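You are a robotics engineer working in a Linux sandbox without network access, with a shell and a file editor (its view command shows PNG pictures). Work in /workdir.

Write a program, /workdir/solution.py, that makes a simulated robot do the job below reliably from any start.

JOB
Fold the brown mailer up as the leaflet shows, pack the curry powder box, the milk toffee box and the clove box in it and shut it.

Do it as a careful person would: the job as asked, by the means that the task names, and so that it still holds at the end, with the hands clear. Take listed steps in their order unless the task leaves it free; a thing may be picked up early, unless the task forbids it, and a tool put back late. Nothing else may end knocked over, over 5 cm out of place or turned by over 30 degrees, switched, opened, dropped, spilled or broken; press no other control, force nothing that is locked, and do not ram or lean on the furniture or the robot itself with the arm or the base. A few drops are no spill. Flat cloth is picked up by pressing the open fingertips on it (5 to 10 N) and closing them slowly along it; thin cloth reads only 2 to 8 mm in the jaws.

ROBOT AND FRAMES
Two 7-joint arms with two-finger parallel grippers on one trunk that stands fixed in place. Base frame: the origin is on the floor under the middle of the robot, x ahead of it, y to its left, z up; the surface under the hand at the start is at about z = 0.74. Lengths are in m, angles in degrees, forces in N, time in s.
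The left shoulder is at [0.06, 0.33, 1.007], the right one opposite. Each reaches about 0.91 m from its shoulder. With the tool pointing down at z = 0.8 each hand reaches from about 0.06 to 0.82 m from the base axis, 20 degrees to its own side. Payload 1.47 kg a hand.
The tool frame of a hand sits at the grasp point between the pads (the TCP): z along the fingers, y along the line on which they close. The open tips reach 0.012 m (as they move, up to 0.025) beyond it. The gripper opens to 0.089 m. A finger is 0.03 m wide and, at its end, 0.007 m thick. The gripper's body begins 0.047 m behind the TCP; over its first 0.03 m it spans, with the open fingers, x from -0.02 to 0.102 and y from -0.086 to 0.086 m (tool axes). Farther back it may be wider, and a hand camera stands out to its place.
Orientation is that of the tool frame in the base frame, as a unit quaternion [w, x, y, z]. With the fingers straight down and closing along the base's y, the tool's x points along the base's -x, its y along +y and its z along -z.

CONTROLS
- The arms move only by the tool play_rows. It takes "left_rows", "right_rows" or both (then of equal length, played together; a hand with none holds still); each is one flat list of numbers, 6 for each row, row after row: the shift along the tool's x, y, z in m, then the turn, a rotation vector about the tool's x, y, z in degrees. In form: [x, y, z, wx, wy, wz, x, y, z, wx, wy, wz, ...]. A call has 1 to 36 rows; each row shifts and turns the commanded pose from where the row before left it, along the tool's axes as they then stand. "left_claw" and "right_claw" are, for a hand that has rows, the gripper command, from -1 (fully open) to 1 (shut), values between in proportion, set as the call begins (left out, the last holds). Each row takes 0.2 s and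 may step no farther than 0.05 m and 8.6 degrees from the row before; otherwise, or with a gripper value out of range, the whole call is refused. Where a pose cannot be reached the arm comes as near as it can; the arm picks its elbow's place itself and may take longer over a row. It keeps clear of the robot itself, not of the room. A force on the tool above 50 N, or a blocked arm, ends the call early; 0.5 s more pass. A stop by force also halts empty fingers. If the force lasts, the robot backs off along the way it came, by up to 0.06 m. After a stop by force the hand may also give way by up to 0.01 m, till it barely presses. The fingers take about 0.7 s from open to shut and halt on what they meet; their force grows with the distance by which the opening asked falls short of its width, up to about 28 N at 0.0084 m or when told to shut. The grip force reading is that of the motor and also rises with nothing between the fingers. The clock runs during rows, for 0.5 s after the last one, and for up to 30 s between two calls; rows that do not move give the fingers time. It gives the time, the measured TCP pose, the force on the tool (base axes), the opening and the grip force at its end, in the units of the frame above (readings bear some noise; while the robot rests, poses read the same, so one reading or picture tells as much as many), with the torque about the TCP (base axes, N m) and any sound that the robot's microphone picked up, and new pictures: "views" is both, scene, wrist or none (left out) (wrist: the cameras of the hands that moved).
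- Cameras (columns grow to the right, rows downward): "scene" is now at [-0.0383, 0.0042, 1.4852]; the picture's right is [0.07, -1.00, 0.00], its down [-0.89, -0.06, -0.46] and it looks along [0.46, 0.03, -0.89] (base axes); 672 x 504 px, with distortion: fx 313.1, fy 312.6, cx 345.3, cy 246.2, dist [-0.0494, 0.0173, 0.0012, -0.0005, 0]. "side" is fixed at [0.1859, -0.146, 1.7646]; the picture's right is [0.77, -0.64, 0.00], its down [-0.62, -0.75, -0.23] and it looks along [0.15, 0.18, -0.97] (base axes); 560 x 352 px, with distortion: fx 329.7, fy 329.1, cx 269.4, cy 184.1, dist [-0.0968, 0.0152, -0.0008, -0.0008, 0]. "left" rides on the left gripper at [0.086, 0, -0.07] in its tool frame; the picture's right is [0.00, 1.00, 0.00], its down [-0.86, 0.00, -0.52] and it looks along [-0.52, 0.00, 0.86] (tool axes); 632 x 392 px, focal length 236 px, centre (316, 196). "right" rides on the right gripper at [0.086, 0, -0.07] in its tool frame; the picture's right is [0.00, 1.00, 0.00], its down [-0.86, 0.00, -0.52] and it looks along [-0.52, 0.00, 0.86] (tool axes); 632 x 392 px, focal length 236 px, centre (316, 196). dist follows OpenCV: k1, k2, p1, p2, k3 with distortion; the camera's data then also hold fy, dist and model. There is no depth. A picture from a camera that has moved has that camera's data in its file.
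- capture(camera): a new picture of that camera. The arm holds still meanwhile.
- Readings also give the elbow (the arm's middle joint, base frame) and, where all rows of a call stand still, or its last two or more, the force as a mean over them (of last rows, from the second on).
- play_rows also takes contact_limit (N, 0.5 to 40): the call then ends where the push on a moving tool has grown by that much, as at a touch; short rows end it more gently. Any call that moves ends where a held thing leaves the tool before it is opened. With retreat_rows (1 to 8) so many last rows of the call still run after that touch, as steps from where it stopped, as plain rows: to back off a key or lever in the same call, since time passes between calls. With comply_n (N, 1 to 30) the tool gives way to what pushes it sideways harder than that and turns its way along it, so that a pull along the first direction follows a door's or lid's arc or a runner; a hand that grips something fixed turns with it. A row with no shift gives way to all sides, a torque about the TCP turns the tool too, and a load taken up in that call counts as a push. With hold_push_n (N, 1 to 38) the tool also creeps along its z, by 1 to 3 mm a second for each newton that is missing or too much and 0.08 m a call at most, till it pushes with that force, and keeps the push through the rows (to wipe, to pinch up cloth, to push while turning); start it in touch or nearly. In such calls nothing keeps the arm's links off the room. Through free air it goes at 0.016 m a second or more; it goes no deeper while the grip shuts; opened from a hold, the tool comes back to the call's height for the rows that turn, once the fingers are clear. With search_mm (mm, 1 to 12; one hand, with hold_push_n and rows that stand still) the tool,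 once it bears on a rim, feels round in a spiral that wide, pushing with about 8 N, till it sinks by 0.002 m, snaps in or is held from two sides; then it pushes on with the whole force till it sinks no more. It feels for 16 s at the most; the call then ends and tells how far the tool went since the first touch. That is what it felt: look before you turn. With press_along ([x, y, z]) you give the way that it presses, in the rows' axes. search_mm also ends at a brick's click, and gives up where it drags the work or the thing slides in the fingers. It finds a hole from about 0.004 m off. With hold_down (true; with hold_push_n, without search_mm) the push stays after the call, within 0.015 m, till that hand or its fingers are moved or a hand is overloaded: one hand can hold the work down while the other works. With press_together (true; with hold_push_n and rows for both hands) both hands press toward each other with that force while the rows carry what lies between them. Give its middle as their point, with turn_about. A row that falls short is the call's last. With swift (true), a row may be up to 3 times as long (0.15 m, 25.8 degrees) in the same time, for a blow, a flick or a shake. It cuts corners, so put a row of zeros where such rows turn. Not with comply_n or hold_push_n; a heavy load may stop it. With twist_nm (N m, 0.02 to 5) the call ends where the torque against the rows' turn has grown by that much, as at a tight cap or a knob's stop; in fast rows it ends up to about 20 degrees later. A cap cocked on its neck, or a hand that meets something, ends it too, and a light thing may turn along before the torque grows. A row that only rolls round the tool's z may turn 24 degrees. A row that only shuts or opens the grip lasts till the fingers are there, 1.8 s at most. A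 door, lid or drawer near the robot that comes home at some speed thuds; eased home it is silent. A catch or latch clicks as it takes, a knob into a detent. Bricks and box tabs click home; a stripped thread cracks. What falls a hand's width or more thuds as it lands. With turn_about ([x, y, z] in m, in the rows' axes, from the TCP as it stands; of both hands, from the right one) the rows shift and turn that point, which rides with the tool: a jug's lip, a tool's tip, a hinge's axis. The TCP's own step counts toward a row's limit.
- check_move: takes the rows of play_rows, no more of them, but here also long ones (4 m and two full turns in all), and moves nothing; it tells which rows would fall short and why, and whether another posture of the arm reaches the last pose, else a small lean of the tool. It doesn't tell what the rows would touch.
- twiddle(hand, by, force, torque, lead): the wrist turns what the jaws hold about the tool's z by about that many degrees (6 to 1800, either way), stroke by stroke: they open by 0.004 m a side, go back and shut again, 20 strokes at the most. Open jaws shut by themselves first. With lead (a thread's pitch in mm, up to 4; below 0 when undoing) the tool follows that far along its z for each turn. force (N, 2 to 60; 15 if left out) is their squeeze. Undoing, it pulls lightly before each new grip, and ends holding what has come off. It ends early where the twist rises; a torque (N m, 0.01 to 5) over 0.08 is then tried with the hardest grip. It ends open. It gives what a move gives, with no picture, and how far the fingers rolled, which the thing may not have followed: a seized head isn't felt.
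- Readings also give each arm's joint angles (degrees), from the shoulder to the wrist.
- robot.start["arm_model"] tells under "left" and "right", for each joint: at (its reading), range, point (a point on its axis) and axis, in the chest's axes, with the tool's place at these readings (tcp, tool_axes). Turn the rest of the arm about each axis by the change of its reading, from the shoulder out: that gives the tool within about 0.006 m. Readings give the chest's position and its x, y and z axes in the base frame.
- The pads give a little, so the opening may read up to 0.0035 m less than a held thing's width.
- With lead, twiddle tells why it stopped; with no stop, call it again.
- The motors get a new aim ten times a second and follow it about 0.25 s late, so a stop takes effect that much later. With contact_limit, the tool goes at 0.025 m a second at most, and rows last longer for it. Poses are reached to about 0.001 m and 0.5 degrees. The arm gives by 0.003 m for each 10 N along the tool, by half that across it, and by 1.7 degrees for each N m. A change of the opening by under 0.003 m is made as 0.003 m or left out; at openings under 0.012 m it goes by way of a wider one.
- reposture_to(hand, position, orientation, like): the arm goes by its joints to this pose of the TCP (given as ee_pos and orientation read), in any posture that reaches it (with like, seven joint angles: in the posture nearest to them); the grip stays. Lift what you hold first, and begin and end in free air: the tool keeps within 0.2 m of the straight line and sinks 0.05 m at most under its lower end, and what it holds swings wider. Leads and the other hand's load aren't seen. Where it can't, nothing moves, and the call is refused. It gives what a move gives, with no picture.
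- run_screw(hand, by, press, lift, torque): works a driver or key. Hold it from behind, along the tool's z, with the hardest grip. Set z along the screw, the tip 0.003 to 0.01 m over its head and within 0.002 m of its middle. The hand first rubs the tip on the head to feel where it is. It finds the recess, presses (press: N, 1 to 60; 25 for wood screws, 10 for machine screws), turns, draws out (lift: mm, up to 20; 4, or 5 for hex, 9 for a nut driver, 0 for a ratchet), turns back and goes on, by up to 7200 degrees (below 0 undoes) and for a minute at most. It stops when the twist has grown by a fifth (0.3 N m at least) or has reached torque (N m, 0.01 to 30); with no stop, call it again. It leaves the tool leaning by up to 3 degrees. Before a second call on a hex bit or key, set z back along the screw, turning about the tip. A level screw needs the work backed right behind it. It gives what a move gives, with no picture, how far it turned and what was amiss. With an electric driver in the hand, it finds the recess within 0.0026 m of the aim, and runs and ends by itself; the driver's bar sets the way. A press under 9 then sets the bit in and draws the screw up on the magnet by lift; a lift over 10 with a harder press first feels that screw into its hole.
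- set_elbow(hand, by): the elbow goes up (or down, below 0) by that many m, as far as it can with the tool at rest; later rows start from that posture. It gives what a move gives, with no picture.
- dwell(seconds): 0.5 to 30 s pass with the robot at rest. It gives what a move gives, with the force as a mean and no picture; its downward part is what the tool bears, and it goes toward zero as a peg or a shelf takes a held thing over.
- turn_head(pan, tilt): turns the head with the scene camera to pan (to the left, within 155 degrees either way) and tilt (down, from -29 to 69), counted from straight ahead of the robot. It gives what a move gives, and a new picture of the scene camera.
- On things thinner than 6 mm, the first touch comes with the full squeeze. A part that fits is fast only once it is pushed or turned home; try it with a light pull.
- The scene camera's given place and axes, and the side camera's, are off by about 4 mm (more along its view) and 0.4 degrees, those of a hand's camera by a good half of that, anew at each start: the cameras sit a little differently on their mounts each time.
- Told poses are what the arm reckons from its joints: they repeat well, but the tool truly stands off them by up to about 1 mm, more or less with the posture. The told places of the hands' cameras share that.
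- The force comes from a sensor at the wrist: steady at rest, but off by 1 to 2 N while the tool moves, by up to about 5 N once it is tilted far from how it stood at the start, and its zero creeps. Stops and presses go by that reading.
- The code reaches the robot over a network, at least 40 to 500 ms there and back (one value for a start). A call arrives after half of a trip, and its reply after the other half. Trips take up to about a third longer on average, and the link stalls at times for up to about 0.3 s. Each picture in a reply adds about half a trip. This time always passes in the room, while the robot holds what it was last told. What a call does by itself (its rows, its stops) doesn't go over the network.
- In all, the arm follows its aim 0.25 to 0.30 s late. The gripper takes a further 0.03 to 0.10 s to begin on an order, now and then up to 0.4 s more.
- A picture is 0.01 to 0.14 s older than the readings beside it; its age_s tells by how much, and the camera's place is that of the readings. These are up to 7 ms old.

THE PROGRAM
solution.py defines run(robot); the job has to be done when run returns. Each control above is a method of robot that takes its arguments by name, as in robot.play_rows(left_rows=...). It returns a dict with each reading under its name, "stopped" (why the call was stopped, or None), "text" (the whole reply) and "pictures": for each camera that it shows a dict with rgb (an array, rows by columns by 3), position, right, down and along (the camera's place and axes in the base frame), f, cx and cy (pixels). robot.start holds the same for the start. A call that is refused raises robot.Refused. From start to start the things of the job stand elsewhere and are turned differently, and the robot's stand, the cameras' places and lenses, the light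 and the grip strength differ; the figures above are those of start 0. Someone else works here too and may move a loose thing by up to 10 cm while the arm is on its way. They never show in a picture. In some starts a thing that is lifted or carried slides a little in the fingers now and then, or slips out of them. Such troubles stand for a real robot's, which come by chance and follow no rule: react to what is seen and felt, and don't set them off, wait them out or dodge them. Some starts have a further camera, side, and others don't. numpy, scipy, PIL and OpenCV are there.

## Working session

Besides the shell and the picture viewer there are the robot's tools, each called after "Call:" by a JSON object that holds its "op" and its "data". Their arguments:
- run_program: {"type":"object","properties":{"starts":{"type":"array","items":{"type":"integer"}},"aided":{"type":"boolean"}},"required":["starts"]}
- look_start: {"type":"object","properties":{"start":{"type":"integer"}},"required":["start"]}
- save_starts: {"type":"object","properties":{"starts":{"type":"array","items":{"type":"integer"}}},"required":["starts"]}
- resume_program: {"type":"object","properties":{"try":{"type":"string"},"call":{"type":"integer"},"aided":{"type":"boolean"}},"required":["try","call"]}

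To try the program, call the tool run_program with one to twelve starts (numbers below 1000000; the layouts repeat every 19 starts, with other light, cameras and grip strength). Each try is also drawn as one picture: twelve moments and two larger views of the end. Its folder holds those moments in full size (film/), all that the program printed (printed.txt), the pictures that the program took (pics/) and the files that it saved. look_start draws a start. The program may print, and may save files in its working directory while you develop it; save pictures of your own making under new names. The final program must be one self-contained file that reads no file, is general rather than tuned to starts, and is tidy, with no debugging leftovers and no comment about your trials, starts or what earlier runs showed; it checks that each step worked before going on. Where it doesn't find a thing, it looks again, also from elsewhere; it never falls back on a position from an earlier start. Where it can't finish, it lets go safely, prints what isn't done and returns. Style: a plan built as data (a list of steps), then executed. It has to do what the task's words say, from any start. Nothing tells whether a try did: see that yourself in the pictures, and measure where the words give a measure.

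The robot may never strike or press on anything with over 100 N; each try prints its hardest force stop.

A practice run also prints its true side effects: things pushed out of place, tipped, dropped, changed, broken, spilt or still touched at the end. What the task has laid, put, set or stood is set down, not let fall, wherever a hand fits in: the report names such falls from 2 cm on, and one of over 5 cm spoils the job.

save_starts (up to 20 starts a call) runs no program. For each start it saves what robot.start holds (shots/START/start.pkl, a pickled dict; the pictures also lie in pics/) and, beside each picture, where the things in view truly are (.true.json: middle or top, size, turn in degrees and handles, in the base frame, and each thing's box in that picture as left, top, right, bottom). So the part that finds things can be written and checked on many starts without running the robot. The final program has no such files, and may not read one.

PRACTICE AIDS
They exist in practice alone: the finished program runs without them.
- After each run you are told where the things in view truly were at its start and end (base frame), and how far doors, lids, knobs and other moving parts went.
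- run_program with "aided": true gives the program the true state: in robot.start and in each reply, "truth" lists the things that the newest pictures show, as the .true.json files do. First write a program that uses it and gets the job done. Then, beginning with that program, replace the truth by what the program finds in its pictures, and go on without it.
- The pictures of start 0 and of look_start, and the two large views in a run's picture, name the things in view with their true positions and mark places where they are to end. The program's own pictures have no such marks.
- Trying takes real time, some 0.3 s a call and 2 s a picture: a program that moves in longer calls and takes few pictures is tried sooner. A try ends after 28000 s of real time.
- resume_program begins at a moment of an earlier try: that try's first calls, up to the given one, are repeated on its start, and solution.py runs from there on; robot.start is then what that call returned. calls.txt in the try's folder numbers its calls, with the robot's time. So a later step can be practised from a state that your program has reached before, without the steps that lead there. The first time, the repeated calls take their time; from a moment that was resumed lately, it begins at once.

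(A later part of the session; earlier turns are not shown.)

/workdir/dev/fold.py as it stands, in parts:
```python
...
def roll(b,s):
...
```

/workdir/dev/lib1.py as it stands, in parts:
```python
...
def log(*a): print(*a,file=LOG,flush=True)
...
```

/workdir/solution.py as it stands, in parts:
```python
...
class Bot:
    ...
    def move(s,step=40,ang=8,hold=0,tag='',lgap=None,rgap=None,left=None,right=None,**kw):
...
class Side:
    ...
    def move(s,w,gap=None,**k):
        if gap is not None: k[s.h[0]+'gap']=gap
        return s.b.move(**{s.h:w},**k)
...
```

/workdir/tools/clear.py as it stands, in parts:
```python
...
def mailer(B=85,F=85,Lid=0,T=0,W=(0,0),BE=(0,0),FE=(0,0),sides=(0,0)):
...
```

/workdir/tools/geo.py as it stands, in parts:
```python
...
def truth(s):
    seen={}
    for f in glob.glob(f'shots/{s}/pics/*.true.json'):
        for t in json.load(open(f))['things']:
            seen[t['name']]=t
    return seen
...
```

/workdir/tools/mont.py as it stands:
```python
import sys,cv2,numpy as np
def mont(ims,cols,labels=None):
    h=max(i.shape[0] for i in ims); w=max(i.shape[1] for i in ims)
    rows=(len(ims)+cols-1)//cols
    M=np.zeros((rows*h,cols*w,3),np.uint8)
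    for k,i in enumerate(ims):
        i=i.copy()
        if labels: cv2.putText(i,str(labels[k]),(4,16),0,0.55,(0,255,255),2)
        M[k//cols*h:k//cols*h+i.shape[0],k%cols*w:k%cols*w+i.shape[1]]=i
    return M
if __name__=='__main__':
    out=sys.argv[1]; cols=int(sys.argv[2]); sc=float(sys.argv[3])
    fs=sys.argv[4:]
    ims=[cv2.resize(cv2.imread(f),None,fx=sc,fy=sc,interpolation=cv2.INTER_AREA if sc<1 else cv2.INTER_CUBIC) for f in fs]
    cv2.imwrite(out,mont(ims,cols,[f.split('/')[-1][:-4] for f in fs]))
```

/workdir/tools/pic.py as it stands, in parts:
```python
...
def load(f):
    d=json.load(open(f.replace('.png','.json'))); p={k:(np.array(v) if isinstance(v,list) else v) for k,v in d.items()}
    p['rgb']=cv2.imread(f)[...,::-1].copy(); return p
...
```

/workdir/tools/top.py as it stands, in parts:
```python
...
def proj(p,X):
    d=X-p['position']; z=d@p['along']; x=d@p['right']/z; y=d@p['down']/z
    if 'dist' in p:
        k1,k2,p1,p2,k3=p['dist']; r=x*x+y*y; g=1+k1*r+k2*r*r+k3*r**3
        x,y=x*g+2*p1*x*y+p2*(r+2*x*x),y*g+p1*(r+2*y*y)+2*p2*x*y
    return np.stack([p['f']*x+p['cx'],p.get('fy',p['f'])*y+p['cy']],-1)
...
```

View /workdir/pics/a.png

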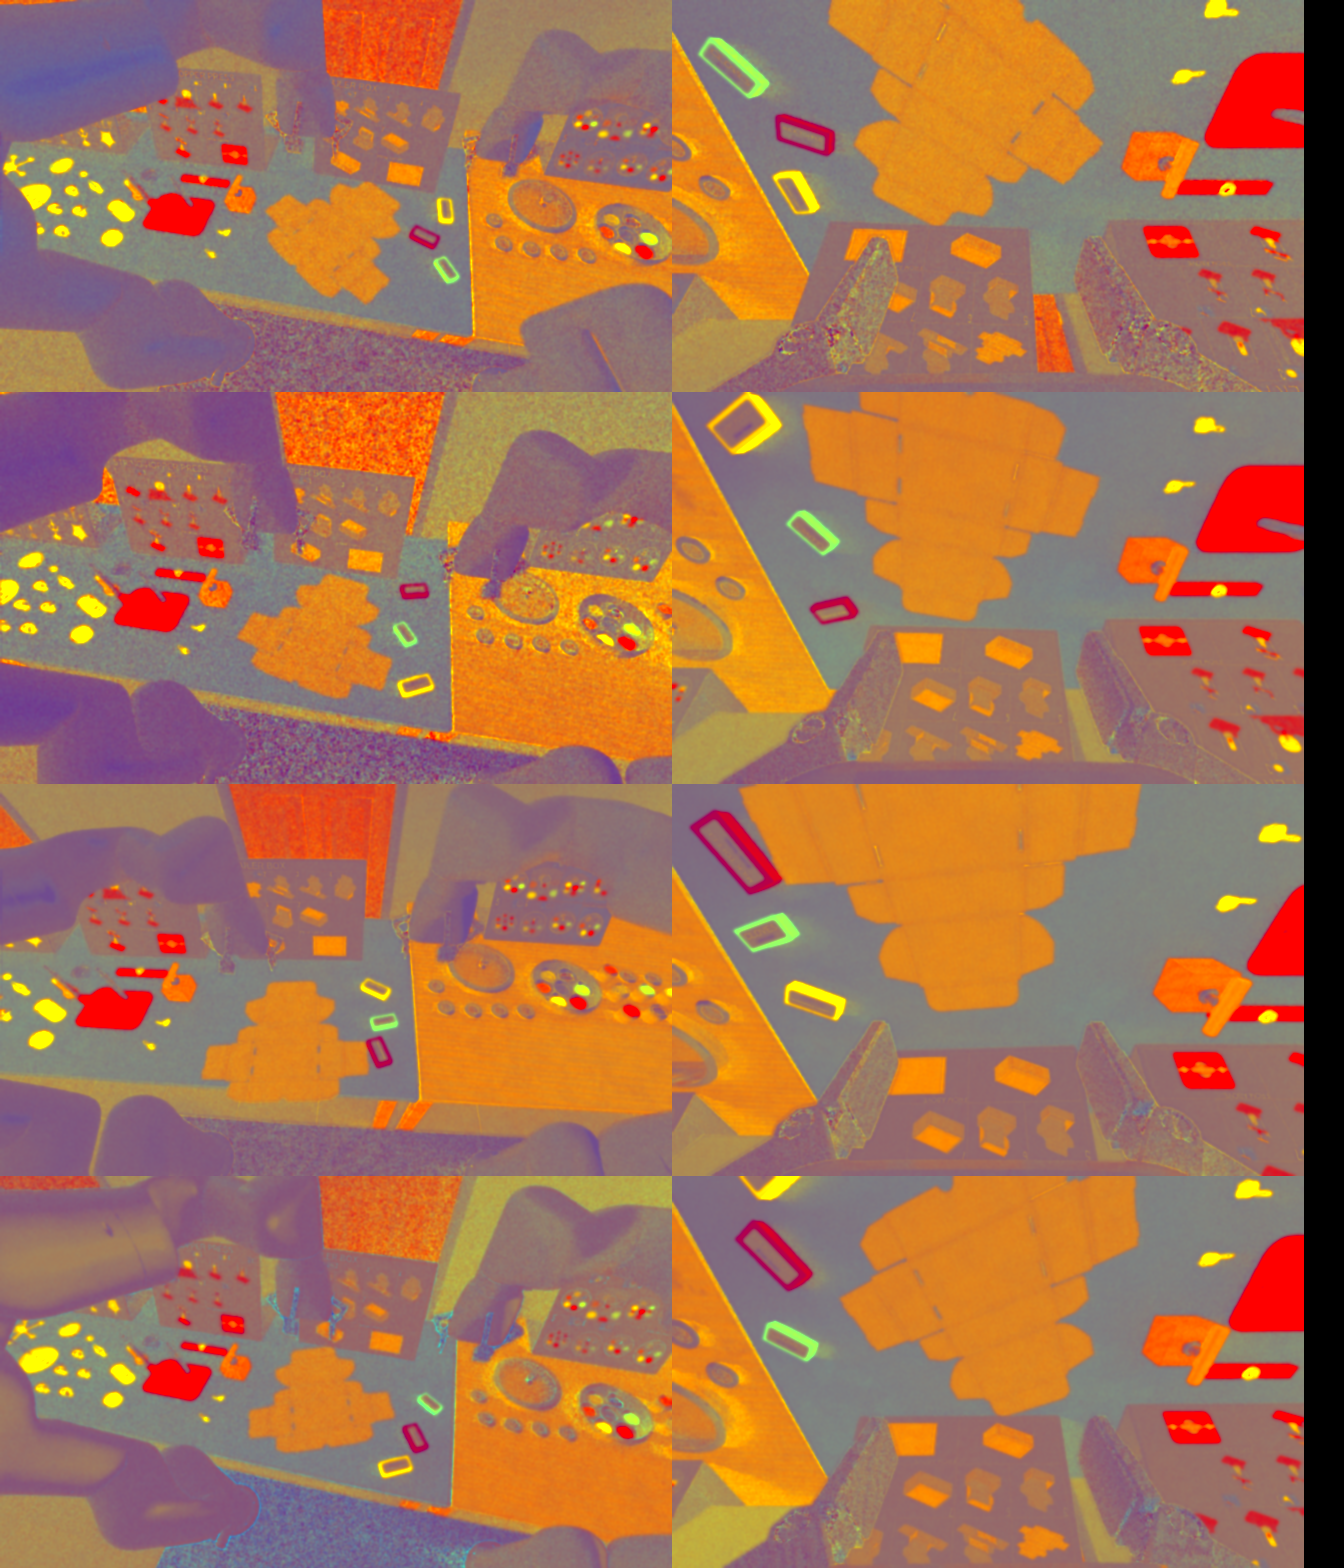

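```bash
mkdir -p /workdir/src; cd /workdir; cat > src/a_geometry.py <<'E'
"""Fold a card mailer, pack three small boxes in it and shut it.

Lengths are in mm and angles in degrees. The mailer's frame lies under the middle of its floor:
u points to the lid, v to the left and z up from the table. A side is +1 (left) or -1 (right).
"""
import copy
from collections import namedtuple

import cv2
import numpy as np
from scipy import ndimage
from scipy.spatial.transform import Rotation

LEFT, RIGHT = 1, -1
SIDE_NAME = {LEFT: "left", RIGHT: "right"}


class Snag(Exception):
    """A step met something that it did not expect."""


# ---------------------------------------------------------------- geometry

def sin(angle):
    return np.sin(np.radians(angle))


def cos(angle):
    return np.cos(np.radians(angle))


def about_z(angle):
    return np.array([[cos(angle), -sin(angle), 0], [sin(angle), cos(angle), 0], [0, 0, 1]])


def wrapped(angle, period=360):
    return (angle + period / 2) % period - period / 2


class Frame:
    """Level axes on the table."""

    def __init__(self, x, y, z, yaw):
        self.origin, self.yaw, self.axes = np.array([x, y, z], float), yaw, about_z(yaw)

    def turned(self, angle):
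        return Frame(*self.origin, self.yaw + angle)

    def to_base(self, points):
        return self.origin + np.asarray(points, float) @ self.axes.T

    def from_base(self, points):
        return (np.asarray(points, float) - self.origin) @ self.axes


# A flat piece hinged on its parent at `hinge`; the outline's first axis points away from the hinge.
Panel = namedtuple("Panel", "parent hinge heading outline")


def mirrored(half):
    return half + [(a, -b) for a, b in reversed(half)]


def mailer_panels():
    panels = {
        "floor": Panel(None, (0, 0), 0, mirrored([(-56.5, 95.8), (56.5, 95.8)])),
        "front wall": Panel("floor", (-56.5, 0), 180, mirrored([(0, 92.4), (60.5, 92.4), (60.5, 10), (52, 4)])),
        "back wall": Panel("floor", (56.5, 0), 0, mirrored([(0, 92.4), (60.9, 92.4)])),
        "lid": Panel("back wall", (60.9, 0), 0, mirrored([(0, 84.4), (109.6, 84.4)])),
        "flap": Panel("lid", (109.6, 0), 0, mirrored([(0, 78), (36, 78), (45, 75), (51, 69), (54, 60)])),
    }
    ear = [(0, 2), (50, 2), (50, 43), (27, 56), (0, 58)]
    wing = [(0, 2), (10, 5), (20, 10), (30, 18), (40, 30), (50, 50), (50, 84), (0, 102)]
    inner = mirrored([(0, 54), (59.3, 54), (59.3, 42), (61.8, 41), (61.8, 19), (59.3, 18)])
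    for side, name in SIDE_NAME.items():
        for part, parent, sign, offset, outline in (("back ear", "back wall", side, 92.4, ear),
                                                    ("front ear", "front wall", -side, 92.4, ear),
                                                    ("wing", "lid", side, 84.4, wing)):
            panels[f"{name} {part}"] = Panel(parent, (0, sign * offset), 90 * sign,
                                             [(a, -sign * b) for a, b in outline])
        panels[f"{name} wall"] = Panel("floor", (0, side * 95.8), 90 * side, mirrored([(0, 56.5), (60.9, 56.5)]))
        panels[f"{name} ridge"] = Panel(f"{name} wall", (60.9, 0), 0, mirrored([(0, 56.5), (7, 56.5)]))
        panels[f"{name} lining"] = Panel(f"{name} ridge", (7, 0), 0, inner)
    return panels


class Body:
    """A thing of hinged panels; `state` holds its place and the angle of each fold."""

    def __init__(self, panels, thickness, z):
        self.panels, self.thickness = panels, thickness
        self.state = dict.fromkeys(panels, 0.0) | {"x": 0.0, "y": 0.0, "z": z, "yaw": 0.0}
        rim = []
        for index, panel in enumerate(panels.values()):
            corners = np.array(panel.outline, float)
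            for a, b in zip(corners, np.roll(corners, -1, 0)):
                length = np.linalg.norm(b - a)
                count = int(length / 4)
                rim += [[index, *(a + (b - a) * (k + 0.5) / count), *((b - a) / length)] for k in range(count)]
        self.rim = np.array(rim)

    def changed(self, changes):
        other = copy.copy(self)
        other.state = self.state | changes
        return other

    @property
    def frame(self):
        return Frame(*(self.state[key] for key in ("x", "y", "z", "yaw")))

    def placements(self):
        """The axes and the origin of each panel's middle plane, in the base frame."""
        frame, placed = self.frame, {}
        for name, panel in self.panels.items():
            axes, origin = placed[panel.parent] if panel.parent else (
                frame.axes, frame.to_base([0, 0, self.thickness / 2]))
            c, s = cos(self.state[name]), sin(self.state[name])
            placed[name] = (axes @ about_z(panel.heading) @ [[c, 0, -s], [0, 1, 0], [s, 0, c]],
                            origin + axes[:, :2] @ panel.hinge)
        return placed

    def corners(self):
        """The corners of both faces of each panel."""
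        return {name: np.concatenate([origin + self.panels[name].outline @ axes[:, :2].T
                                      + axes[:, 2] * face * self.thickness for face in (-0.5, 0.5)])
                for name, (axes, origin) in self.placements().items()}

    def rim_points(self, picks, face, ahead=0):
        """Points on the panels' edges; face is -0.5 for the underside and 0.5 for the top."""
        axes, origins = (np.array(part) for part in zip(*self.placements().values()))
        rim = self.rim[picks]
        panel = rim[:, 0].astype(int)
        local = np.column_stack([rim[:, 1:3] + ahead * rim[:, 3:], np.ones(len(rim)) * face * self.thickness])
        return origins[panel] + np.einsum("nij,nj->ni", axes[panel], local)


E
cat > src/b_vision.py <<'E'
# ---------------------------------------------------------------- vision

def ramp(values, low, high):
    return np.clip((values - low) / (high - low), 0, 1)


def sample(image, pixels, outside=0.0):
    return ndimage.map_coordinates(image, [pixels[..., 1], pixels[..., 0]], order=1, cval=outside)


class Camera:
    """What is learnt of one camera: how it sits on its mount, and the table's colour in its pictures."""

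    def __init__(self):
        self.mount, self.table = np.zeros(6), None


class View:
    """One picture. Its colours are logarithms, taken relative to the table's colour."""

    def __init__(self, picture, camera, around):
        self.camera, self.lens = camera, picture
        self.place = 1000 * np.array(picture["position"], float)
        self.axes = np.array([picture[key] for key in ("right", "down", "along")], float)
        rgb = picture["rgb"].astype(np.float32)
        self.shape = rgb.shape[:2]
        red, green, blue = np.moveaxis(np.log(cv2.GaussianBlur(rgb, (0, 0), 0.9) + 4), 2, 0)
        colours = np.array([red - blue, green - (red + blue) / 2, (red + green + blue) / 3])
        camera.table = self.table_colour(colours, around)
        self.warmth, self.green, self.light = colours - camera.table[:, None, None]
        self.balanced = cv2.GaussianBlur(rgb, (0, 0), 0.6) + 4
        self.balanced /= np.exp([camera.table[0] / 2, camera.table[1], -camera.table[0] / 2])
        self.lit = ramp(self.light, -1.35, -1.1)
        self.card = (ramp(self.warmth, 0.18, 0.36) * ramp(self.warmth, 0.95, 0.75)
                     * ramp(abs(self.green), 0.14, 0.08) * self.lit)

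    def table_colour(self, colours, around):
        spots = around + np.mgrid[-150:300:6, -330:330:6, 0:1].reshape(3, -1).T
        found = np.array([sample(plane, self.project(spots), np.nan) for plane in colours]).T
        found = found[np.isfinite(found[:, 0])]
        colour = self.camera.table
        if colour is None:
            found = found[found[:, 2] > np.median(found[:, 2]) - 0.4]
            colour = np.percentile(found[:, :2], 20, 0)
        for width in (0.12, 0.08, 0.05):
            alike = found[(abs(found[:, 0] - colour[0]) < width) & (found[:, 2] > np.median(found[:, 2]) - 0.4)]
            if len(alike) > 100:
                colour = np.median(alike, 0)
        if len(colour) < 3:
            raise Snag("no table is in view")
        return colour

    def project(self, points, mount=None):
        mount = self.camera.mount if mount is None else mount
        turn = Rotation.from_rotvec(mount[3:], degrees=True).as_matrix()
        local = ((points - self.place) @ self.axes.T - mount[:3]) @ turn
        depth = np.maximum(local[..., 2], 5)
        x, y = local[..., 0] / depth, local[..., 1] / depth
        if self.lens.get("dist") is not None:
            k1, k2, p1, p2, k3 = self.lens["dist"]
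            r2 = np.minimum(x * x + y * y, 3)
            gain = 1 + r2 * (k1 + r2 * (k2 + r2 * k3))
            x, y = (x * gain + 2 * p1 * x * y + p2 * (r2 + 2 * x * x),
                    y * gain + 2 * p2 * x * y + p1 * (r2 + 2 * y * y))
        return np.stack([self.lens["f"] * x + self.lens["cx"],
                         self.lens.get("fy", self.lens["f"]) * y + self.lens["cy"]], -1)

    def silhouette(self, body, leave_out=()):
        mask = np.zeros(self.shape, np.float32)
        for name, corners in body.corners().items():
            if name not in leave_out:
                pixels = np.clip(self.project(corners), -4000, 4000)
                cv2.fillConvexPoly(mask, cv2.convexHull(np.round(16 * pixels).astype(np.int32)), 1, shift=4)
        return mask

    def contour(self, body):
        """The rim points that bound the body in this picture: which, on which face, where, and their normals."""
        mask, every = self.silhouette(body), np.arange(len(body.rim))
        under, top = (self.project(body.rim_points(every, face)) for face in (-0.5, 0.5))
        along = self.project(body.rim_points(every, 0.5, ahead=1)) - top
        size = np.linalg.norm(along, axis=1)
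        normal = np.column_stack([along[:, 1], -along[:, 0]]) / np.maximum(size, 1e-9)[:, None]
        every, under, top, size = (np.concatenate([part, part]) for part in (every, under, top, size))
        normal = np.concatenate([normal, -normal])
        on_top = np.sum((top - under) * normal, 1) > 0
        pixels = np.where(on_top[:, None], top, under)
        keep = (size > 0.15) & np.all((pixels > 6) & (pixels < np.array(self.shape[::-1]) - 7), 1)
        for out in (2, 4):
            keep &= sample(mask, pixels + out * normal) < 0.3
        return every[keep], on_top[keep] - 0.5, pixels[keep], normal[keep]

    def edges(self, colour, contrast, pixels, normal, reach):
        """How far along each normal the colour ends, and whether it does so within reach."""
        steps = np.arange(-reach - 2.5, reach + 2.6, 0.5)
        line = pixels[:, None] + steps[:, None] * normal[:, None]
        inside, lit, level = (sample(image, line) for image in (colour, self.lit, contrast))
        fall = (level[:, :-2] - level[:, 2:])[:, 3:-3]
        ends = (inside[:, :-10] - inside[:, 10:] > 0.45) & (lit[:, 10:] > 0.5)
        ends &= (fall[:, 1:-1] >= fall[:, :-2]) & (fall[:, 1:-1] >= fall[:, 2:])
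        score = ends * fall[:, 1:-1] / (1 + (steps[5:-5] / reach) ** 2)
        row, best = np.arange(len(pixels)), score.argmax(1)
        before, peak, after = (fall[row, best + k] for k in range(3))
        fine = 0.25 * (after - before) / np.maximum(2 * peak - before - after, 1e-6)
        return steps[5:-5][best] + np.clip(fine, -0.25, 0.25), score[row, best] > 0

    def card_colour(self):
        return self.card, self.balanced[..., 0] - self.balanced[..., 2]


Fit = namedtuple("Fit", "body support doubt")


def fit(body, views, spread, colour=View.card_colour, camera=None, reaches=(9, 6, 4, 3, 2, 2)):
    """Pull the body's outline on to the edges in the views.

    spread names the parts of the state that may change, and by about how much. Where a camera is
    given, its mount is fitted too. Gives the body, the share of its outline that the pictures bear
    out, and the doubt left in each part.
    """
    keys, count = list(spread), len(spread)
    scale = np.array(list(spread.values()) + ([3, 3, 3, 0.3, 0.3, 0.3] if camera else []), float)
    start = np.array([body.state[key] for key in keys] + ([0] * 6 if camera else []), float)
    values = start.copy()
    colours = [colour(view) for view in views]

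    def posed(trial):
        return body.changed(dict(zip(keys, trial))), trial[count:] if camera else None

    for reach in reaches:
        slopes, misses, expected = [], [], 0
        current = posed(values)[0]
        for view, (inside, contrast) in zip(views, colours):
            picks, face, pixels, normal = view.contour(current)
            if not len(picks):
                continue
            miss, found = view.edges(inside, contrast, pixels, normal, reach)
            expected += np.sum(sample(view.lit, pixels + 3 * normal) > 0.5)
            columns = []
            for nudge in 0.05 * np.eye(len(values)):
                trial, mount = posed(values + nudge)
                shift = view.project(trial.rim_points(picks, face), mount) - pixels
                columns.append(np.sum(shift * normal, 1) / 0.05)
            slopes.append(np.array(columns).T[found])
            misses.append(miss[found])
        if sum(map(len, misses)) < 12:
            return Fit(body, 0.0, dict(spread))
        slopes, misses, step = np.concatenate(slopes), np.concatenate(misses), np.zeros(len(values))
        for width in np.array([1, 0.6, 0.3, 0.3]) * reach:
            weight = 0.5 / (1 + ((misses - slopes @ step) / width) ** 2) ** 2
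            sureness = slopes.T @ (weight[:, None] * slopes) + np.diag(scale ** -2)
            step = np.linalg.solve(sureness, slopes.T @ (weight * misses) + (start - values) / scale ** 2)
        values = values + step
        if camera:
            camera.mount = values[count:]
    support = np.sum(abs(misses - slopes @ step) < 1.2) / max(expected, 1)
    return Fit(posed(values)[0], support, dict(zip(keys, np.sqrt(np.diag(np.linalg.inv(sureness))))))


def search(body, view, middle, span, yaws):
    """The place within span of middle where the mailer's silhouette covers card, with none around it."""
    cell, half = 4, 80
    near = np.moveaxis(np.mgrid[-half:half + 1, -half:half + 1, 0:1][..., 0], 0, -1) * cell
    size = half + int(span / cell)
    wide = np.moveaxis(np.mgrid[-size:size + 1, -size:size + 1, 0:1][..., 0], 0, -1) * cell
    ground = sample(view.card, view.project(middle + wide))
    tall = [name for name, corners in body.corners().items() if corners[:, 2].max() > middle[2] + 80]
    best = (-1, body)
    for yaw in yaws:
        trial = body.changed({"x": middle[0], "y": middle[1], "yaw": yaw})
        low, whole = (sample(view.silhouette(trial, names), view.project(middle + near)) for names in (tall, ()))
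        ring = cv2.dilate(low, np.ones((11, 11))) * (1 - cv2.dilate(whole, np.ones((3, 3))))
        score = cv2.matchTemplate(ground, low / max(low.sum(), 1) - ring / max(ring.sum(), 1), cv2.TM_CCORR)
        spot = np.unravel_index(score.argmax(), score.shape)
        x, y = middle[:2] + (np.array(spot) + half - size) * cell
        if score[spot] > best[0]:
            best = (score[spot], trial.changed({"x": x, "y": y}))
    return best


E
cat > tools/t1.py <<'E'
import sys,pickle,time; sys.path.insert(0,'tools')
from geo import truth
from mont import mont
exec(open('src/a_geometry.py').read()+open('src/b_vision.py').read())
def true_pose(T):
    m=T['brown mailer']; O=np.array(m['centre'][:2])*1000; yaw=m['yaw']+90
    K={'left outer wall':(0,95.8),'right outer wall':(0,-95.8),'back wall':(56.5,0),'front wall':(-56.5,0)}
    a=[(0,0)]; q=[O]
    for k,v in K.items():
        if 'brown mailer '+k in T: a.append(v); q.append(np.array(T['brown mailer '+k]['pivot'][:2])*1000)
    a=np.array(a)@[1,1j]; q=np.array(q)@[1,1j]
    if len(a)>2:
        w=np.degrees(np.angle(np.sum((q-q.mean())*np.conj(a-a.mean())))); yaw=(yaw+w)/2
        o=np.mean(q-a*np.exp(1j*np.radians(yaw))); O=o.real,o.imag
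    return np.array([*O,yaw])
xyz=lambda b:np.array([b.state[k] for k in('x','y','yaw')])
np.set_printoptions(suppress=True,precision=1,linewidth=200)
if __name__=='__main__':
  for s in range(19):
    d=pickle.load(open(f'shots/{s}/start.pkl','rb')); t=true_pose(truth(s)); t0=time.time()
    m=Body(mailer_panels(),2.9,740.); mid=np.array([400,130,740.])
    v=View(d['pictures']['scene'],Camera(),mid); sc,b=search(m,v,mid,300,range(-180,180,5))
    f=fit(b,[v],dict(x=20,y=20,yaw=5)); 
    w=View(d['pictures']['left'],Camera(),f.body.frame.origin); g=fit(f.body,[w],dict(x=20,y=20,yaw=5))
    print(s,round(sc,2),xyz(b)-t,xyz(f.body)-t,round(f.support,2),xyz(g.body)-t,round(g.support,2),np.array(list(g.doubt.values()))*10,round(time.time()-t0,1))
E
python3 --version; python3 tools/t1.py; tail -3 runs/041_start9/calls.txt
```

```text
Python 3.13.15
0 0.92 [ 3.2 -3.9  2. ] [ 3.2 -2.6  0.2] 0.89 [-0.3 -0.4  0.3] 0.82 [4.  4.6 1.4] 0.7
1 0.95 [-2.9 -1.  -0.3] [-4.1 -3.   0.2] 0.98 [-1.4 -2.1 -0.1] 0.88 [3.5 4.8 1.4] 0.7
2 0.92 [-2. -6.  2.] [-1.5 -4.4  0.3] 0.92 [-2.3  0.6 -0.4] 0.64 [2.8 5.5 1.7] 0.7
3 0.94 [-1.1  8.   0. ] [-0.6  6.3 -0.2] 0.97 [-0.3 -3.3  0.2] 0.81 [3.2 4.5 1.3] 0.7
4 0.9 [ 6.   2.2 -2.1] [ 2.6 -2.5  0. ] 0.96 [-2.9 -0.2  0.1] 0.67 [3.1 4.3 1.3] 0.7
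5 0.94 [-13.3   2.    2. ] [-10.9   4.9   0.2] 0.96 [ 1.2  2.2 -0.2] 0.74 [3.5 4.1 1.3] 0.7
6 0.96 [3.4 1.1 0. ] [3.8 1.3 0.3] 0.98 [ 4.7 -4.4 -0.1] 0.66 [2.9 4.3 1.2] 0.7
7 0.83 [-6.6  2.4 -2.1] [-4.3  0.5  0. ] 0.72 [-1.5  2.7 -0.2] 0.68 [2.7 4.7 1.4] 0.6
8 0.86 [-11.4   4.6  -0.8] [-10.5   5.2  -0.2] 0.86 [-1.1  1.7 -0.7] 0.79 [3.  4.9 1.3] 0.7
9 0.94 [ 7.1  3.  -2.1] [ 4.8 -2.5  0.4] 0.62 [-4.3  1.8  0.1] 0.79 [3.4 5.  1.3] 0.6
10 0.92 [7. 0. 0.] [ 3.1  1.8 -0.2] 0.98 [ 0.5 -2.2  0. ] 0.83 [3.1 3.9 1.3] 0.6
11 0.95 [-3.  -2.2  2.1] [-2.7 -0.6  0.2] 0.96 [-1.1 -2.3  0.1] 0.78 [2.5 5.1 1.4] 0.6
12 0.83 [ 4.8 -2.7 -0.2] [ 9.5 -4.3  0.1] 0.78 [-1.  -0.1  0.3] 0.67 [3.  5.1 1.5] 0.6
13 0.94 [-12.2   6.   -0.1] [-10.6   4.2   0.5] 0.96 [ 0.7 -0.1 -0.1] 0.79 [2.1 4.  1.1] 0.6
14 0.97 [ 8.2 15.4  0.2] [ 7.1 13.4 -0.1] 0.9 [-0.7  0.4 -0.4] 0.62 [2.2 3.8 1.1] 0.6
15 0.94 [-1.  -4.4  0.3] [ 0.8 -4.3  0.1] 0.97 [-3.  -0.5 -0.7] 0.67 [2.9 3.9 1.2] 0.6
16 0.93 [-5.4  8.2 -1.9] [-3.3  5.5 -0.1] 0.88 [-1.2 -3.9  0.4] 0.86 [2.8 4.4 1.3] 0.6
17 0.92 [3.7 4.3 0.9] [ 3.1  5.2 -0.1] 0.96 [ 0.5  1.1 -0.2] 0.76 [2.9 4.2 1.3] 0.6
18 0.95 [-0.7 -1.3  0.8] [-0.  -0.9  0.5] 0.96 [-3.7  1.3  0. ] 0.74 [2.2 5.2 1.3] 0.6
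367 898.0 s capture
368 918.9 s dwell
369 919.1 s capture
```

```bash
cd /workdir; cat > src/c_arms.py <<'E'
# ---------------------------------------------------------------- arms

# A hand's pose is [x, y, z, azimuth, lean x, lean y]. The azimuth is that of the camera's side of
# the hand, and the lean is the way in which the top of the hand is tipped from upright.

def attitude(azimuth, lean_x, lean_y):
    tipped = Rotation.from_rotvec([-lean_y, lean_x, 0], degrees=True).as_matrix()
    return tipped @ about_z(azimuth) @ np.diag([1.0, -1, -1])


def finger_reach(gap):
    """How far the fingertips stand out beyond the tool's centre at this opening."""
    return np.sqrt(55 ** 2 - (gap / 2 - 9) ** 2) - 29.4


class Slipped(Snag):
    """What the hand carried has left the fingers."""


class Hand:
    def __init__(self, arms, side):
        self.arms, self.side, self.name, self.camera = arms, side, SIDE_NAME[side], Camera()
        self.aim = np.array([0, 0, 0, -180.0 * side, 0, 0])
        self.resync()
        self.gap = self.opening()

    def reading(self, key):
        return self.arms.reply[f"{self.name}_{key}"]

    def opening(self):
        return 1000 * self.reading("finger_gap")

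    def measured(self):
        axes = Rotation.from_quat(np.roll(self.reading("orientation"), -1)).as_matrix()
        up = -axes[:, 2]
        lean = up[:2] / max(np.hypot(*up[:2]), 1e-9) * np.degrees(np.arccos(np.clip(up[2], -1, 1)))
        level = attitude(0, *lean).T @ axes
        azimuth = self.aim[3] + wrapped(np.degrees(np.arctan2(-level[1, 0], level[0, 0])) - self.aim[3])
        return np.array([*(1000 * np.array(self.reading("ee_pos"))), azimuth, *lean])

    def resync(self):
        self.aim = self.measured()

    def tip(self, frame, at=(0, 0, 0)):
        pose = self.measured()
        return frame.from_base(pose[:3] + attitude(*pose[3:]) @ np.add(at, [0, 0, finger_reach(self.opening())]))

    def force(self, frame):
        mean = self.arms.reply.get(f"{self.name}_mean force", self.reading("contact_force"))
        return np.array(mean) @ frame.axes

    def shifted(self, frame, *step):
        return self.aim + [*(frame.axes @ step), 0, 0, 0]

    def go(self, *poses, gap=None, **options):
        """Move through the poses, or stay; True if a touch ended the move."""
        return self.arms.play({self: poses}, {} if gap is None else {self: gap}, **options)

    def push(self, force, direction, *poses, **options):
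        """Keep up a push in a direction of the base frame while moving through the poses."""
        along = attitude(*self.aim[3:]).T @ direction / np.linalg.norm(direction)
        self.go(*poses, hold_push_n=force, press_along=along.tolist(), **options)
        self.resync()

    def bear_down(self, force, rest=8):
        self.push(force, [0, 0, -1], rest=rest, hold_down=True)

    def rise(self, height):
        self.resync()
        self.go(self.aim + [0, 0, 8, 0, 0, 0], self.aim + [0, 0, height, 0, 0, 0], step=20)


class Stance:
    """Makes the poses that put the point `at` of a hand (tool axes, from between its tips) on places in a frame."""

    def __init__(self, hand, frame, azimuth, lean=(0, 0), at=(0, 0, 0), gap=0):
        self.hand, self.frame = hand, frame
        self.usual = {"azimuth": azimuth, "lean": lean, "at": at, "gap": gap}

    def __call__(self, *place, **changes):
        azimuth, lean, at, gap = (self.usual | changes).values()
        angles = [azimuth + self.frame.yaw, *(self.frame.axes[:2, :2] @ lean)]
        centre = self.frame.to_base(place) - attitude(*angles) @ np.add(at, [0, 0, finger_reach(gap)])
        return np.array([*centre, *angles])


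class Arms:
    MOST_ROWS = 36

    def __init__(self, robot):
        self.robot, self.reply = robot, robot.start
        self.hands = {side: Hand(self, side) for side in (LEFT, RIGHT)}

    def dwell(self, seconds):
        self.reply = self.robot.dwell(seconds=seconds)

    def heard(self, sound):
        return sound in (self.reply.get("heard") or "")

    @staticmethod
    def paths(goals, step, turn, rest):
        """For each hand the poses after each row, all hands passing their goals together."""
        paths = {hand: [hand.aim] for hand in goals}
        for index in range(max(map(len, goals.values()))):
            legs = {hand: (paths[hand][-1], poses[min(index, len(poses) - 1)] if len(poses) else hand.aim)
                    for hand, poses in goals.items()}
            rows = 1
            for a, b in legs.values():
                angle = np.degrees(Rotation.from_matrix(attitude(*a[3:]).T @ attitude(*b[3:])).magnitude())
                angle = max(angle, np.linalg.norm(b[3:] - a[3:]))
                rows = max(rows, int(np.ceil(max(np.linalg.norm(b[:3] - a[:3]) / step, angle / turn) - 1e-6)))
            for hand, (a, b) in legs.items():
                paths[hand] += list(np.linspace(a, b, rows + 1)[1:])
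        return {hand: path[1:] + path[-1:] * max(rest, len(path) == 1) for hand, path in paths.items()}

    def play(self, goals, gaps=None, step=40, turn=8, rest=0, touch=None, guard=None, carrying=False, **options):
        """Move the hands through their goals in rows of at most step and turn, then rest for some rows.

        The move ends at a push of `touch` newtons and gives True; a push of `guard` newtons is a snag.
        """
        for hand, poses in goals.items():
            if len(poses) and np.linalg.norm((hand.measured() - hand.aim)[:3]) > 1.8:
                hand.resync()
        paths = self.paths(goals, step, turn, rest)
        if touch or guard:
            options["contact_limit"] = touch or guard
        for hand, gap in (gaps or {}).items():
            hand.gap = gap
            options[f"{hand.name}_claw"] = float(np.interp(gap, [0, 17.5, 44.5, 88.9], [1, 0.6, 0, -1]))
        first, done, restarts = next(iter(paths)), 0, 0
        while done < len(paths[first]):
            for hand, path in paths.items():
                rows = []
                for pose in path[done:done + self.MOST_ROWS]:
                    axes = attitude(*hand.aim[3:])
                    rows += (axes.T @ (pose - hand.aim)[:3] / 1000).tolist()
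                    rows += Rotation.from_matrix(axes.T @ attitude(*pose[3:])).as_rotvec(degrees=True).tolist()
                    hand.aim = pose
                options[f"{hand.name}_rows"] = rows
            self.reply = self.robot.play_rows(**options)
            stopped = self.reply["stopped"]
            if not stopped:
                done += self.MOST_ROWS
                continue
            for hand in paths:
                hand.resync()
            if touch and "as much as" in stopped:
                return True
            if "held thing" not in stopped or restarts == 4:
                raise Snag(stopped)
            if carrying:
                raise Slipped(stopped)
            restarts += 1
            done += int(np.argmin(np.linalg.norm(paths[first][done:done + self.MOST_ROWS] - first.aim, axis=1)))
        for hand in paths:
            miss = hand.measured() - hand.aim
            if "hold_push_n" not in options and (np.linalg.norm(miss[:3]) > 10 or np.linalg.norm(miss[3:]) > 6):
                hand.resync()
                raise Snag(f"the {hand.name} hand did not get where it was sent")
        return False


E
cat > dev/hook.py <<'E'


# ---- dev hook
import pickle, sys, time
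np.set_printoptions(suppress=True,linewidth=200,precision=1)
LOG=open('log.txt','w')
def log(*a): print(*a,file=LOG,flush=True)
SHORT={'back wall':'B','front wall':'F','lid':'Lid','tuck flap':'T'}
def short(n):
    n=n.replace('brown mailer ','')
    if n in SHORT: return SHORT[n]
    w=n.split(); return w[0][0]+{'back ear':'BE','front ear':'FE','outer wall':'O','inner wall':'I','wall top':'Top','lid wing':'W'}[' '.join(w[1:])]
def true_pose(T):
    m=T['brown mailer']; O=np.array(m['centre'][:2])*1000; yaw=m['yaw']+90
    K={'left outer wall':(0,95.8),'right outer wall':(0,-95.8),'back wall':(56.5,0),'front wall':(-56.5,0)}
    a=[(0,0)]; q=[O]
    for k,v in K.items():
        if 'brown mailer '+k in T: a.append(v); q.append(np.array(T['brown mailer '+k]['pivot'][:2])*1000)
    a=np.array(a)@[1,1j]; q=np.array(q)@[1,1j]
    if len(a)>2:
        w=np.degrees(np.angle(np.sum((q-q.mean())*np.conj(a-a.mean())))); yaw=(yaw+w)/2
        o=np.mean(q-a*np.exp(1j*np.radians(yaw))); O=o.real,o.imag
    return np.array([*O,yaw])
xyz=lambda b:np.array([b.state[k] for k in('x','y','yaw')])
class Spy:
    def __init__(s,r,n=0): s.r=r; s.start=r.start; s.Refused=r.Refused; s.n=n; s.truth={t['name']:t for t in r.start.get('truth',[])}; s.job=None; s.track=[]
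    def __getattr__(s,name):
        def call(**k):
            rep=getattr(s.r,name)(**k); s.n+=1
            if rep.get('truth'): s.truth={t['name']:t for t in rep['truth']}
            f=sys._getframe(1); who=[]
            while f and len(who)<2:
                if f.f_code.co_name not in('play','go','push','call','bear_down','rise','dwell','spied'): who.append(f'{f.f_code.co_name}')
                f=f.f_back
            if name in('play_rows','dwell') and s.job:
                A=s.job.arms; old=A.reply; A.reply=rep; fr=s.job.mailer.frame; txt=''
                for h in A.hands.values():
                    if h.name+'_rows' in k or name=='dwell':
                        e=h.measured()-h.aim; txt+=f" {h.name[0]}{h.tip(fr)} F{h.force(fr)}"
                        if h.name+'_claw' in k: txt+=f' g{h.opening():.1f}'
                        J=np.array(rep[h.name+'_joint angles'])
                        if not rep['stopped'] and 'hold_push_n' not in k and (np.linalg.norm(e[:3])>3.5 or np.linalg.norm(e[3:])>1.5): txt+=f" ERR{np.round(e).astype(int)} J{np.round(J).astype(int)}"
                        s.track.append((s.n,who[0],h.name,h.measured(),h.opening(),J,np.array(rep[h.name+'_elbow']),xyz(s.job.mailer)))
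                A.reply=old; st=rep['stopped']
                log(s.n,who[0],' '.join(txt.replace('[ ','[').split()).replace('[ ','['),('TOUCH' if 'as much as' in st else 'HELD' if 'held thing' in st else 'STOP '+st[:90]) if st else '',rep.get('heard') or '')
            for c,p in (rep.get('pictures') or {}).items():
                pickle.dump(dict(p={k:v for k,v in p.items() if k!='rgb'},truth=s.truth,who=who,state=s.job.mailer.state if s.job else None),open(f'cap_{s.n:03d}_{c}.pkl','wb'))
            return rep
        return call
    def angles(s): return ' '.join(f"{short(n)}={t['now']+0:.0f}" for n,t in sorted(s.truth.items()) if 'now' in t and 'mailer' in n and abs(t['now'])>1)
    def error(s,b): return xyz(b)-true_pose(s.truth) if 'brown mailer' in s.truth else None
E
cat > dev/x1.py <<'E'
class J: pass
def run(robot):
    robot=Spy(robot); A=Arms(robot); job=J(); job.arms=A; job.mailer=Body(mailer_panels(),2.9,740.); robot.job=job
    mid=np.array([400,130,740.]); v=View(robot.start['pictures']['scene'],Camera(),mid); sc,b=search(job.mailer,v,mid,300,range(-180,180,5))
    job.mailer=fit(b,[v],dict(x=20,y=20,yaw=5)).body
    c=Frame(*job.mailer.frame.to_base([60,0,0]),0)
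    def away(h): return Stance(h,c,-180*h.side)(-40,270*h.side,320)
    A.play({h:[away(h)] for h in A.hands.values()},{h:88.9 for h in A.hands.values()})
    for s,h in A.hands.items():
        V=[]
        for az,pl in((-180*s,(-60,40*s,310)),(-90*s,(0,-20*s,260)),(0,(40,60*s,230)),(-180*s,(-80,130*s,200))):
            h.go(Stance(h,c,az)(*pl),rest=1); V.append(View(robot.capture(camera=h.name)['pictures'][h.name],h.camera,c.origin))
        f=fit(job.mailer,V,dict(x=20,y=20,yaw=5),camera=h.camera,reaches=(12,9,6,4,3,2,2)); job.mailer=f.body
        log('>>',h.name,robot.error(f.body),f.support,h.camera.mount[:3],h.camera.mount[3:]*10)
        h.go(away(h))
    robot.capture(camera='scene')
    fr=job.mailer.frame; H=list(A.hands.values()); S=lambda h,fr:Stance(h,fr,-180*h.side)
    A.play({h:[S(h,fr)(-5,145*h.side,200),S(h,fr)(-5,145*h.side,15)] for h in H},{h:0 for h in H})
    for h in H: h.go(S(h,fr)(-5,145*h.side,-3),step=3,touch=2)
    z=np.mean([h.tip(fr)[2] for h in H]); o=xyz(job.mailer); t=o+[25,15,-0.5*o[2]]
    A.play({h:[] for h in H},rest=5,hold_push_n=6)
    for h in H: h.resync()
    A.play({h:[S(h,Frame(q[0],q[1],740,q[2]))(-5,145*h.side,z) for q in np.linspace(o,t,5)[1:]] for h in H},step=6,turn=3,hold_push_n=6)
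    for h in H: h.resync()
    job.mailer=job.mailer.changed(dict(zip(('x','y','yaw'),t))); fr=job.mailer.frame
    A.play({h:[h.aim+[0,0,10,0,0,0],S(h,fr)(-20,150*h.side,200)] for h in H},step=20)
    for h in H:
        w=View(robot.capture(camera=h.name)['pictures'][h.name],h.camera,c.origin)
        f=fit(job.mailer,[w],dict(x=10,y=10,yaw=5)); log('>> slid',robot.error(job.mailer),robot.error(f.body),f.support)
E
cat > tools/b.sh <<'E'
cd /workdir; cat src/*.py "$@" > solution.py; python3 -m py_compile solution.py
E
sh tools/b.sh dev/hook.py dev/x1.py
```

```text
(no output)
```

Call:
{"op": "run_program", "data": {"starts": [0,16], "aided": true}}

```text
start 0: the program ran to its end; ended at 53 s after 28 calls; force stops 0; side effects: none; picture: runs/042_start0/film.png
truly, at the start (base frame, m): brown mailer middle [0.329, 0.158, 0.741], turned -57.0 degrees; curry powder box middle [0.385, -0.202, 0.75], turned 142.0 degrees; brown mailer inside top [0.332, 0.16, 0.743], turned -57.0 degrees; milk toffee box middle [0.482, -0.196, 0.749], turned 102.0 degrees; clove box middle [0.242, -0.149, 0.749], turned -91.0 degrees; cup lid middle [0.567, -0.35, 0.746], turned 90.0 degrees; cup lid middle [0.485, -0.372, 0.746], turned 90.0 degrees; cup lid middle [0.481, -0.454, 0.746], turned 90.0 degrees; box cover middle [0.65, -0.502, 0.767], turned 90.0 degrees; cup lid middle [0.485, -0.535, 0.746], turned 90.0 degrees; brown mailer back wall middle [0.402, 0.205, 0.741], turned to -0.0 degrees (shut 90.0, open 0.0); brown mailer lid middle [0.473, 0.252, 0.741], turned to -0.0 degrees (shut 90.0, open 0.0); brown mailer right back ear middle [0.465, 0.106, 0.741], turned to 0.0 degrees (shut 90.0, open 0.0); brown mailer right lid wing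 middle [0.532, 0.162, 0.741], turned to 0.0 degrees (shut 90.0, open 0.0); brown mailer right outer wall middle [0.398, 0.052, 0.741], turned to -0.0 degrees (shut 90.0, open 0.0); brown mailer left back ear middle [0.337, 0.303, 0.741], turned to 0.0 degrees (shut 90.0, open 0.0)
truly, at the end (base frame, m): brown mailer middle [0.339, 0.167, 0.742], turned -66.0 degrees; curry powder box middle [0.385, -0.202, 0.75], turned 142.0 degrees; brown mailer inside top [0.343, 0.169, 0.743], turned -66.0 degrees; milk toffee box middle [0.482, -0.196, 0.749], turned 102.0 degrees; clove box middle [0.242, -0.149, 0.749], turned -91.0 degrees; brown mailer right wall top middle [0.403, 0.021, 0.742], turned to 0.3 degrees (shut 90.0, open 0.0); brown mailer right outer wall middle [0.39, 0.052, 0.742], turned to -0.0 degrees (shut 90.0, open 0.0); brown mailer left wall top middle [0.275, 0.314, 0.742], turned to 0.6 degrees (shut 90.0, open 0.0); brown mailer left outer wall middle [0.288, 0.283, 0.742], turned to 0.0 degrees (shut 90.0, open 0.0); brown mailer right inner wall middle [0.417, -0.01, 0.742], turned to -0.0 degrees (shut 90.0, open 0.0); brown mailer left inner wall middle [0.261, 0.345, 0.742], turned to -0.0 degrees (shut 90.0, open 0.0); brown mailer right front ear middle [0.308, 0.026, 0.742], turned to 0.0 degrees (shut 90.0, open 0.0); brown mailer left back ear middle [0.37, 0.309, 0.742], turned to 0.0 degrees (shut 90.0, open 0.0); brown mailer left front ear middle [0.213, 0.241, 0.742], turned to 0.0 degrees (shut 90.0, open 0.0); brown mailer right back ear middle [0.465, 0.094, 0.742], turned to 0.0 degrees (shut 90.0, open 0.0); wing nut middle [0.295, 0.475, 0.752], turned -110.0 degrees
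truly, parts that move: brown mailer back wall turns from 90 (shut) to 0 (open) degrees: -0 at the start, -0 to -0 on the way, -0 at the end; brown mailer lid turns from 90 (shut) to 0 (open) degrees: -0 at the start, -0 to -0 on the way, -0 at the end; brown mailer right back ear turns from 90 (shut) to 0 (open) degrees: 0 at the start, 0 to 0 on the way, 0 at the end; brown mailer right lid wing turns from 90 (shut) to 0 (open) degrees: 0 at the start, 0 to 0 on the way, 0 at the end; brown mailer right outer wall turns from 90 (shut) to 0 (open) degrees: -0 at the start, -0 to -0 on the way, -0 at the end; brown mailer left back ear turns from 90 (shut) to 0 (open) degrees: 0 at the start, 0 to 0 on the way, 0 at the end; brown mailer right front ear turns from 90 (shut) to 0 (open) degrees: -0 at the start, -0 to -0 on the way, 0 at the end; brown mailer right inner wall turns from 90 (shut) to 0 (open) degrees: 0 at the start, 0 to 0 on the way, -0 at the end

start 16: the program crashed; ended at 26 s after 13 calls; force stops 0; side effects: none; picture: runs/042_start16/film.png
truly, at the start (base frame, m): brown mailer middle [0.393, 0.182, 0.741], turned -68.0 degrees; curry powder box middle [0.267, -0.065, 0.75], turned 118.0 degrees; brown mailer inside top [0.397, 0.183, 0.743], turned -68.0 degrees; milk toffee box middle [0.37, -0.109, 0.749], turned 32.0 degrees; clove box middle [0.499, -0.144, 0.749], turned 53.0 degrees; brown mailer back wall middle [0.474, 0.214, 0.741], turned to -0.0 degrees (shut 90.0, open 0.0); brown mailer front wall middle [0.313, 0.149, 0.741], turned to 0.0 degrees (shut 90.0, open 0.0); brown mailer right outer wall middle [0.44, 0.064, 0.741], turned to 0.0 degrees (shut 90.0, open 0.0); brown mailer right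 back ear middle [0.516, 0.104, 0.741], turned to 0.0 degrees (shut 90.0, open 0.0); brown mailer left back ear middle [0.429, 0.322, 0.741], turned to 0.0 degrees (shut 90.0, open 0.0); brown mailer left outer wall middle [0.346, 0.299, 0.741], turned to -0.0 degrees (shut 90.0, open 0.0); brown mailer right inner wall middle [0.465, 0.002, 0.742], turned to 0.0 degrees (shut 90.0, open 0.0); brown mailer lid middle [0.553, 0.246, 0.741], turned to -0.0 degrees (shut 90.0, open 0.0); cup lid middle [0.485, -0.322, 0.746], turned 90.0 degrees; brown mailer right wall top middle [0.453, 0.033, 0.741], turned to -0.0 degrees (shut 90.0, open 0.0); brown mailer right front ear middle [0.357, 0.041, 0.741], turned to -0.0 degrees (shut 90.0, open 0.0)
truly, at the end (base frame, m): brown mailer middle [0.393, 0.182, 0.741], turned -68.0 degrees; curry powder box middle [0.267, -0.065, 0.75], turned 118.0 degrees; brown mailer inside top [0.397, 0.183, 0.743], turned -68.0 degrees; milk toffee box middle [0.37, -0.109, 0.749], turned 32.0 degrees; clove box middle [0.499, -0.144, 0.749], turned 53.0 degrees; press spindle middle [0.495, 0.505, 0.789], turned 0.0 degrees; brown mailer back wall middle [0.474, 0.214, 0.741], turned to -0.0 degrees (shut 90.0, open 0.0); brown mailer left back ear middle [0.429, 0.322, 0.741], turned to 0.0 degrees (shut 90.0, open 0.0); brown mailer lid middle [0.553, 0.246, 0.741], turned to -0.0 degrees (shut 90.0, open 0.0); brown mailer left outer wall middle [0.346, 0.299, 0.741], turned to -0.0 degrees (shut 90.0, open 0.0); brown mailer right back ear middle [0.516, 0.104, 0.741], turned to 0.0 degrees (shut 90.0, open 0.0); brown mailer front wall middle [0.313, 0.149, 0.741], turned to 0.0 degrees (shut 90.0, open 0.0); brown mailer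 left lid wing middle [0.514, 0.345, 0.741], turned to 0.0 degrees (shut 90.0, open 0.0); brown mailer left wall top middle [0.334, 0.33, 0.741], turned to 0.0 degrees (shut 90.0, open 0.0); brown mailer right outer wall middle [0.44, 0.064, 0.741], turned to 0.0 degrees (shut 90.0, open 0.0); spindle holder middle [0.495, 0.505, 0.766], turned -90.0 degrees
truly, parts that move: brown mailer back wall turns from 90 (shut) to 0 (open) degrees: -0 at the start, -0 to -0 on the way, -0 at the end; brown mailer front wall turns from 90 (shut) to 0 (open) degrees: 0 at the start, 0 to 0 on the way, 0 at the end; brown mailer right outer wall turns from 90 (shut) to 0 (open) degrees: 0 at the start, 0 to 0 on the way, 0 at the end; brown mailer right back ear turns from 90 (shut) to 0 (open) degrees: 0 at the start, 0 to 0 on the way, 0 at the end; brown mailer left back ear turns from 90 (shut) to 0 (open) degrees: 0 at the start, 0 to 0 on the way, 0 at the end; brown mailer left outer wall turns from 90 (shut) to 0 (open) degrees: -0 at the start, -0 to -0 on the way, -0 at the end; brown mailer right inner wall turns from 90 (shut) to 0 (open) degrees: 0 at the start, 0 to 0 on the way, 0 at the end; brown mailer lid turns from 90 (shut) to 0 (open) degrees: -0 at the start, -0 to -0 on the way, -0 at the end
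Traceback (most recent call last):
  File "solution.py", line 540, in run
    h.go(Stance(h,c,az)(*pl),rest=1); V.append(View(robot.capture(camera=h.name)['pictures'][h.name],h.camera,c.origin))
    ~~~~^^^^^^^^^^^^^^^^^^^^^^^^^^^^
  File "solution.py", line 372, in go
    return self.arms.play({self: poses}, {} if gap is None else {self: gap}, **options)
           ~~~~~~~~~~~~~~^^^^^^^^^^^^^^^^^^^^^^^^^^^^^^^^^^^^^^^^^^^^^^^^^^^^^^^^^^^^^^
  File "solution.py", line 474, in play
    raise Snag(f"the {hand.name} hand did not get where it was sent")
<run_path>.Snag: the right hand did not get where it was sent
```

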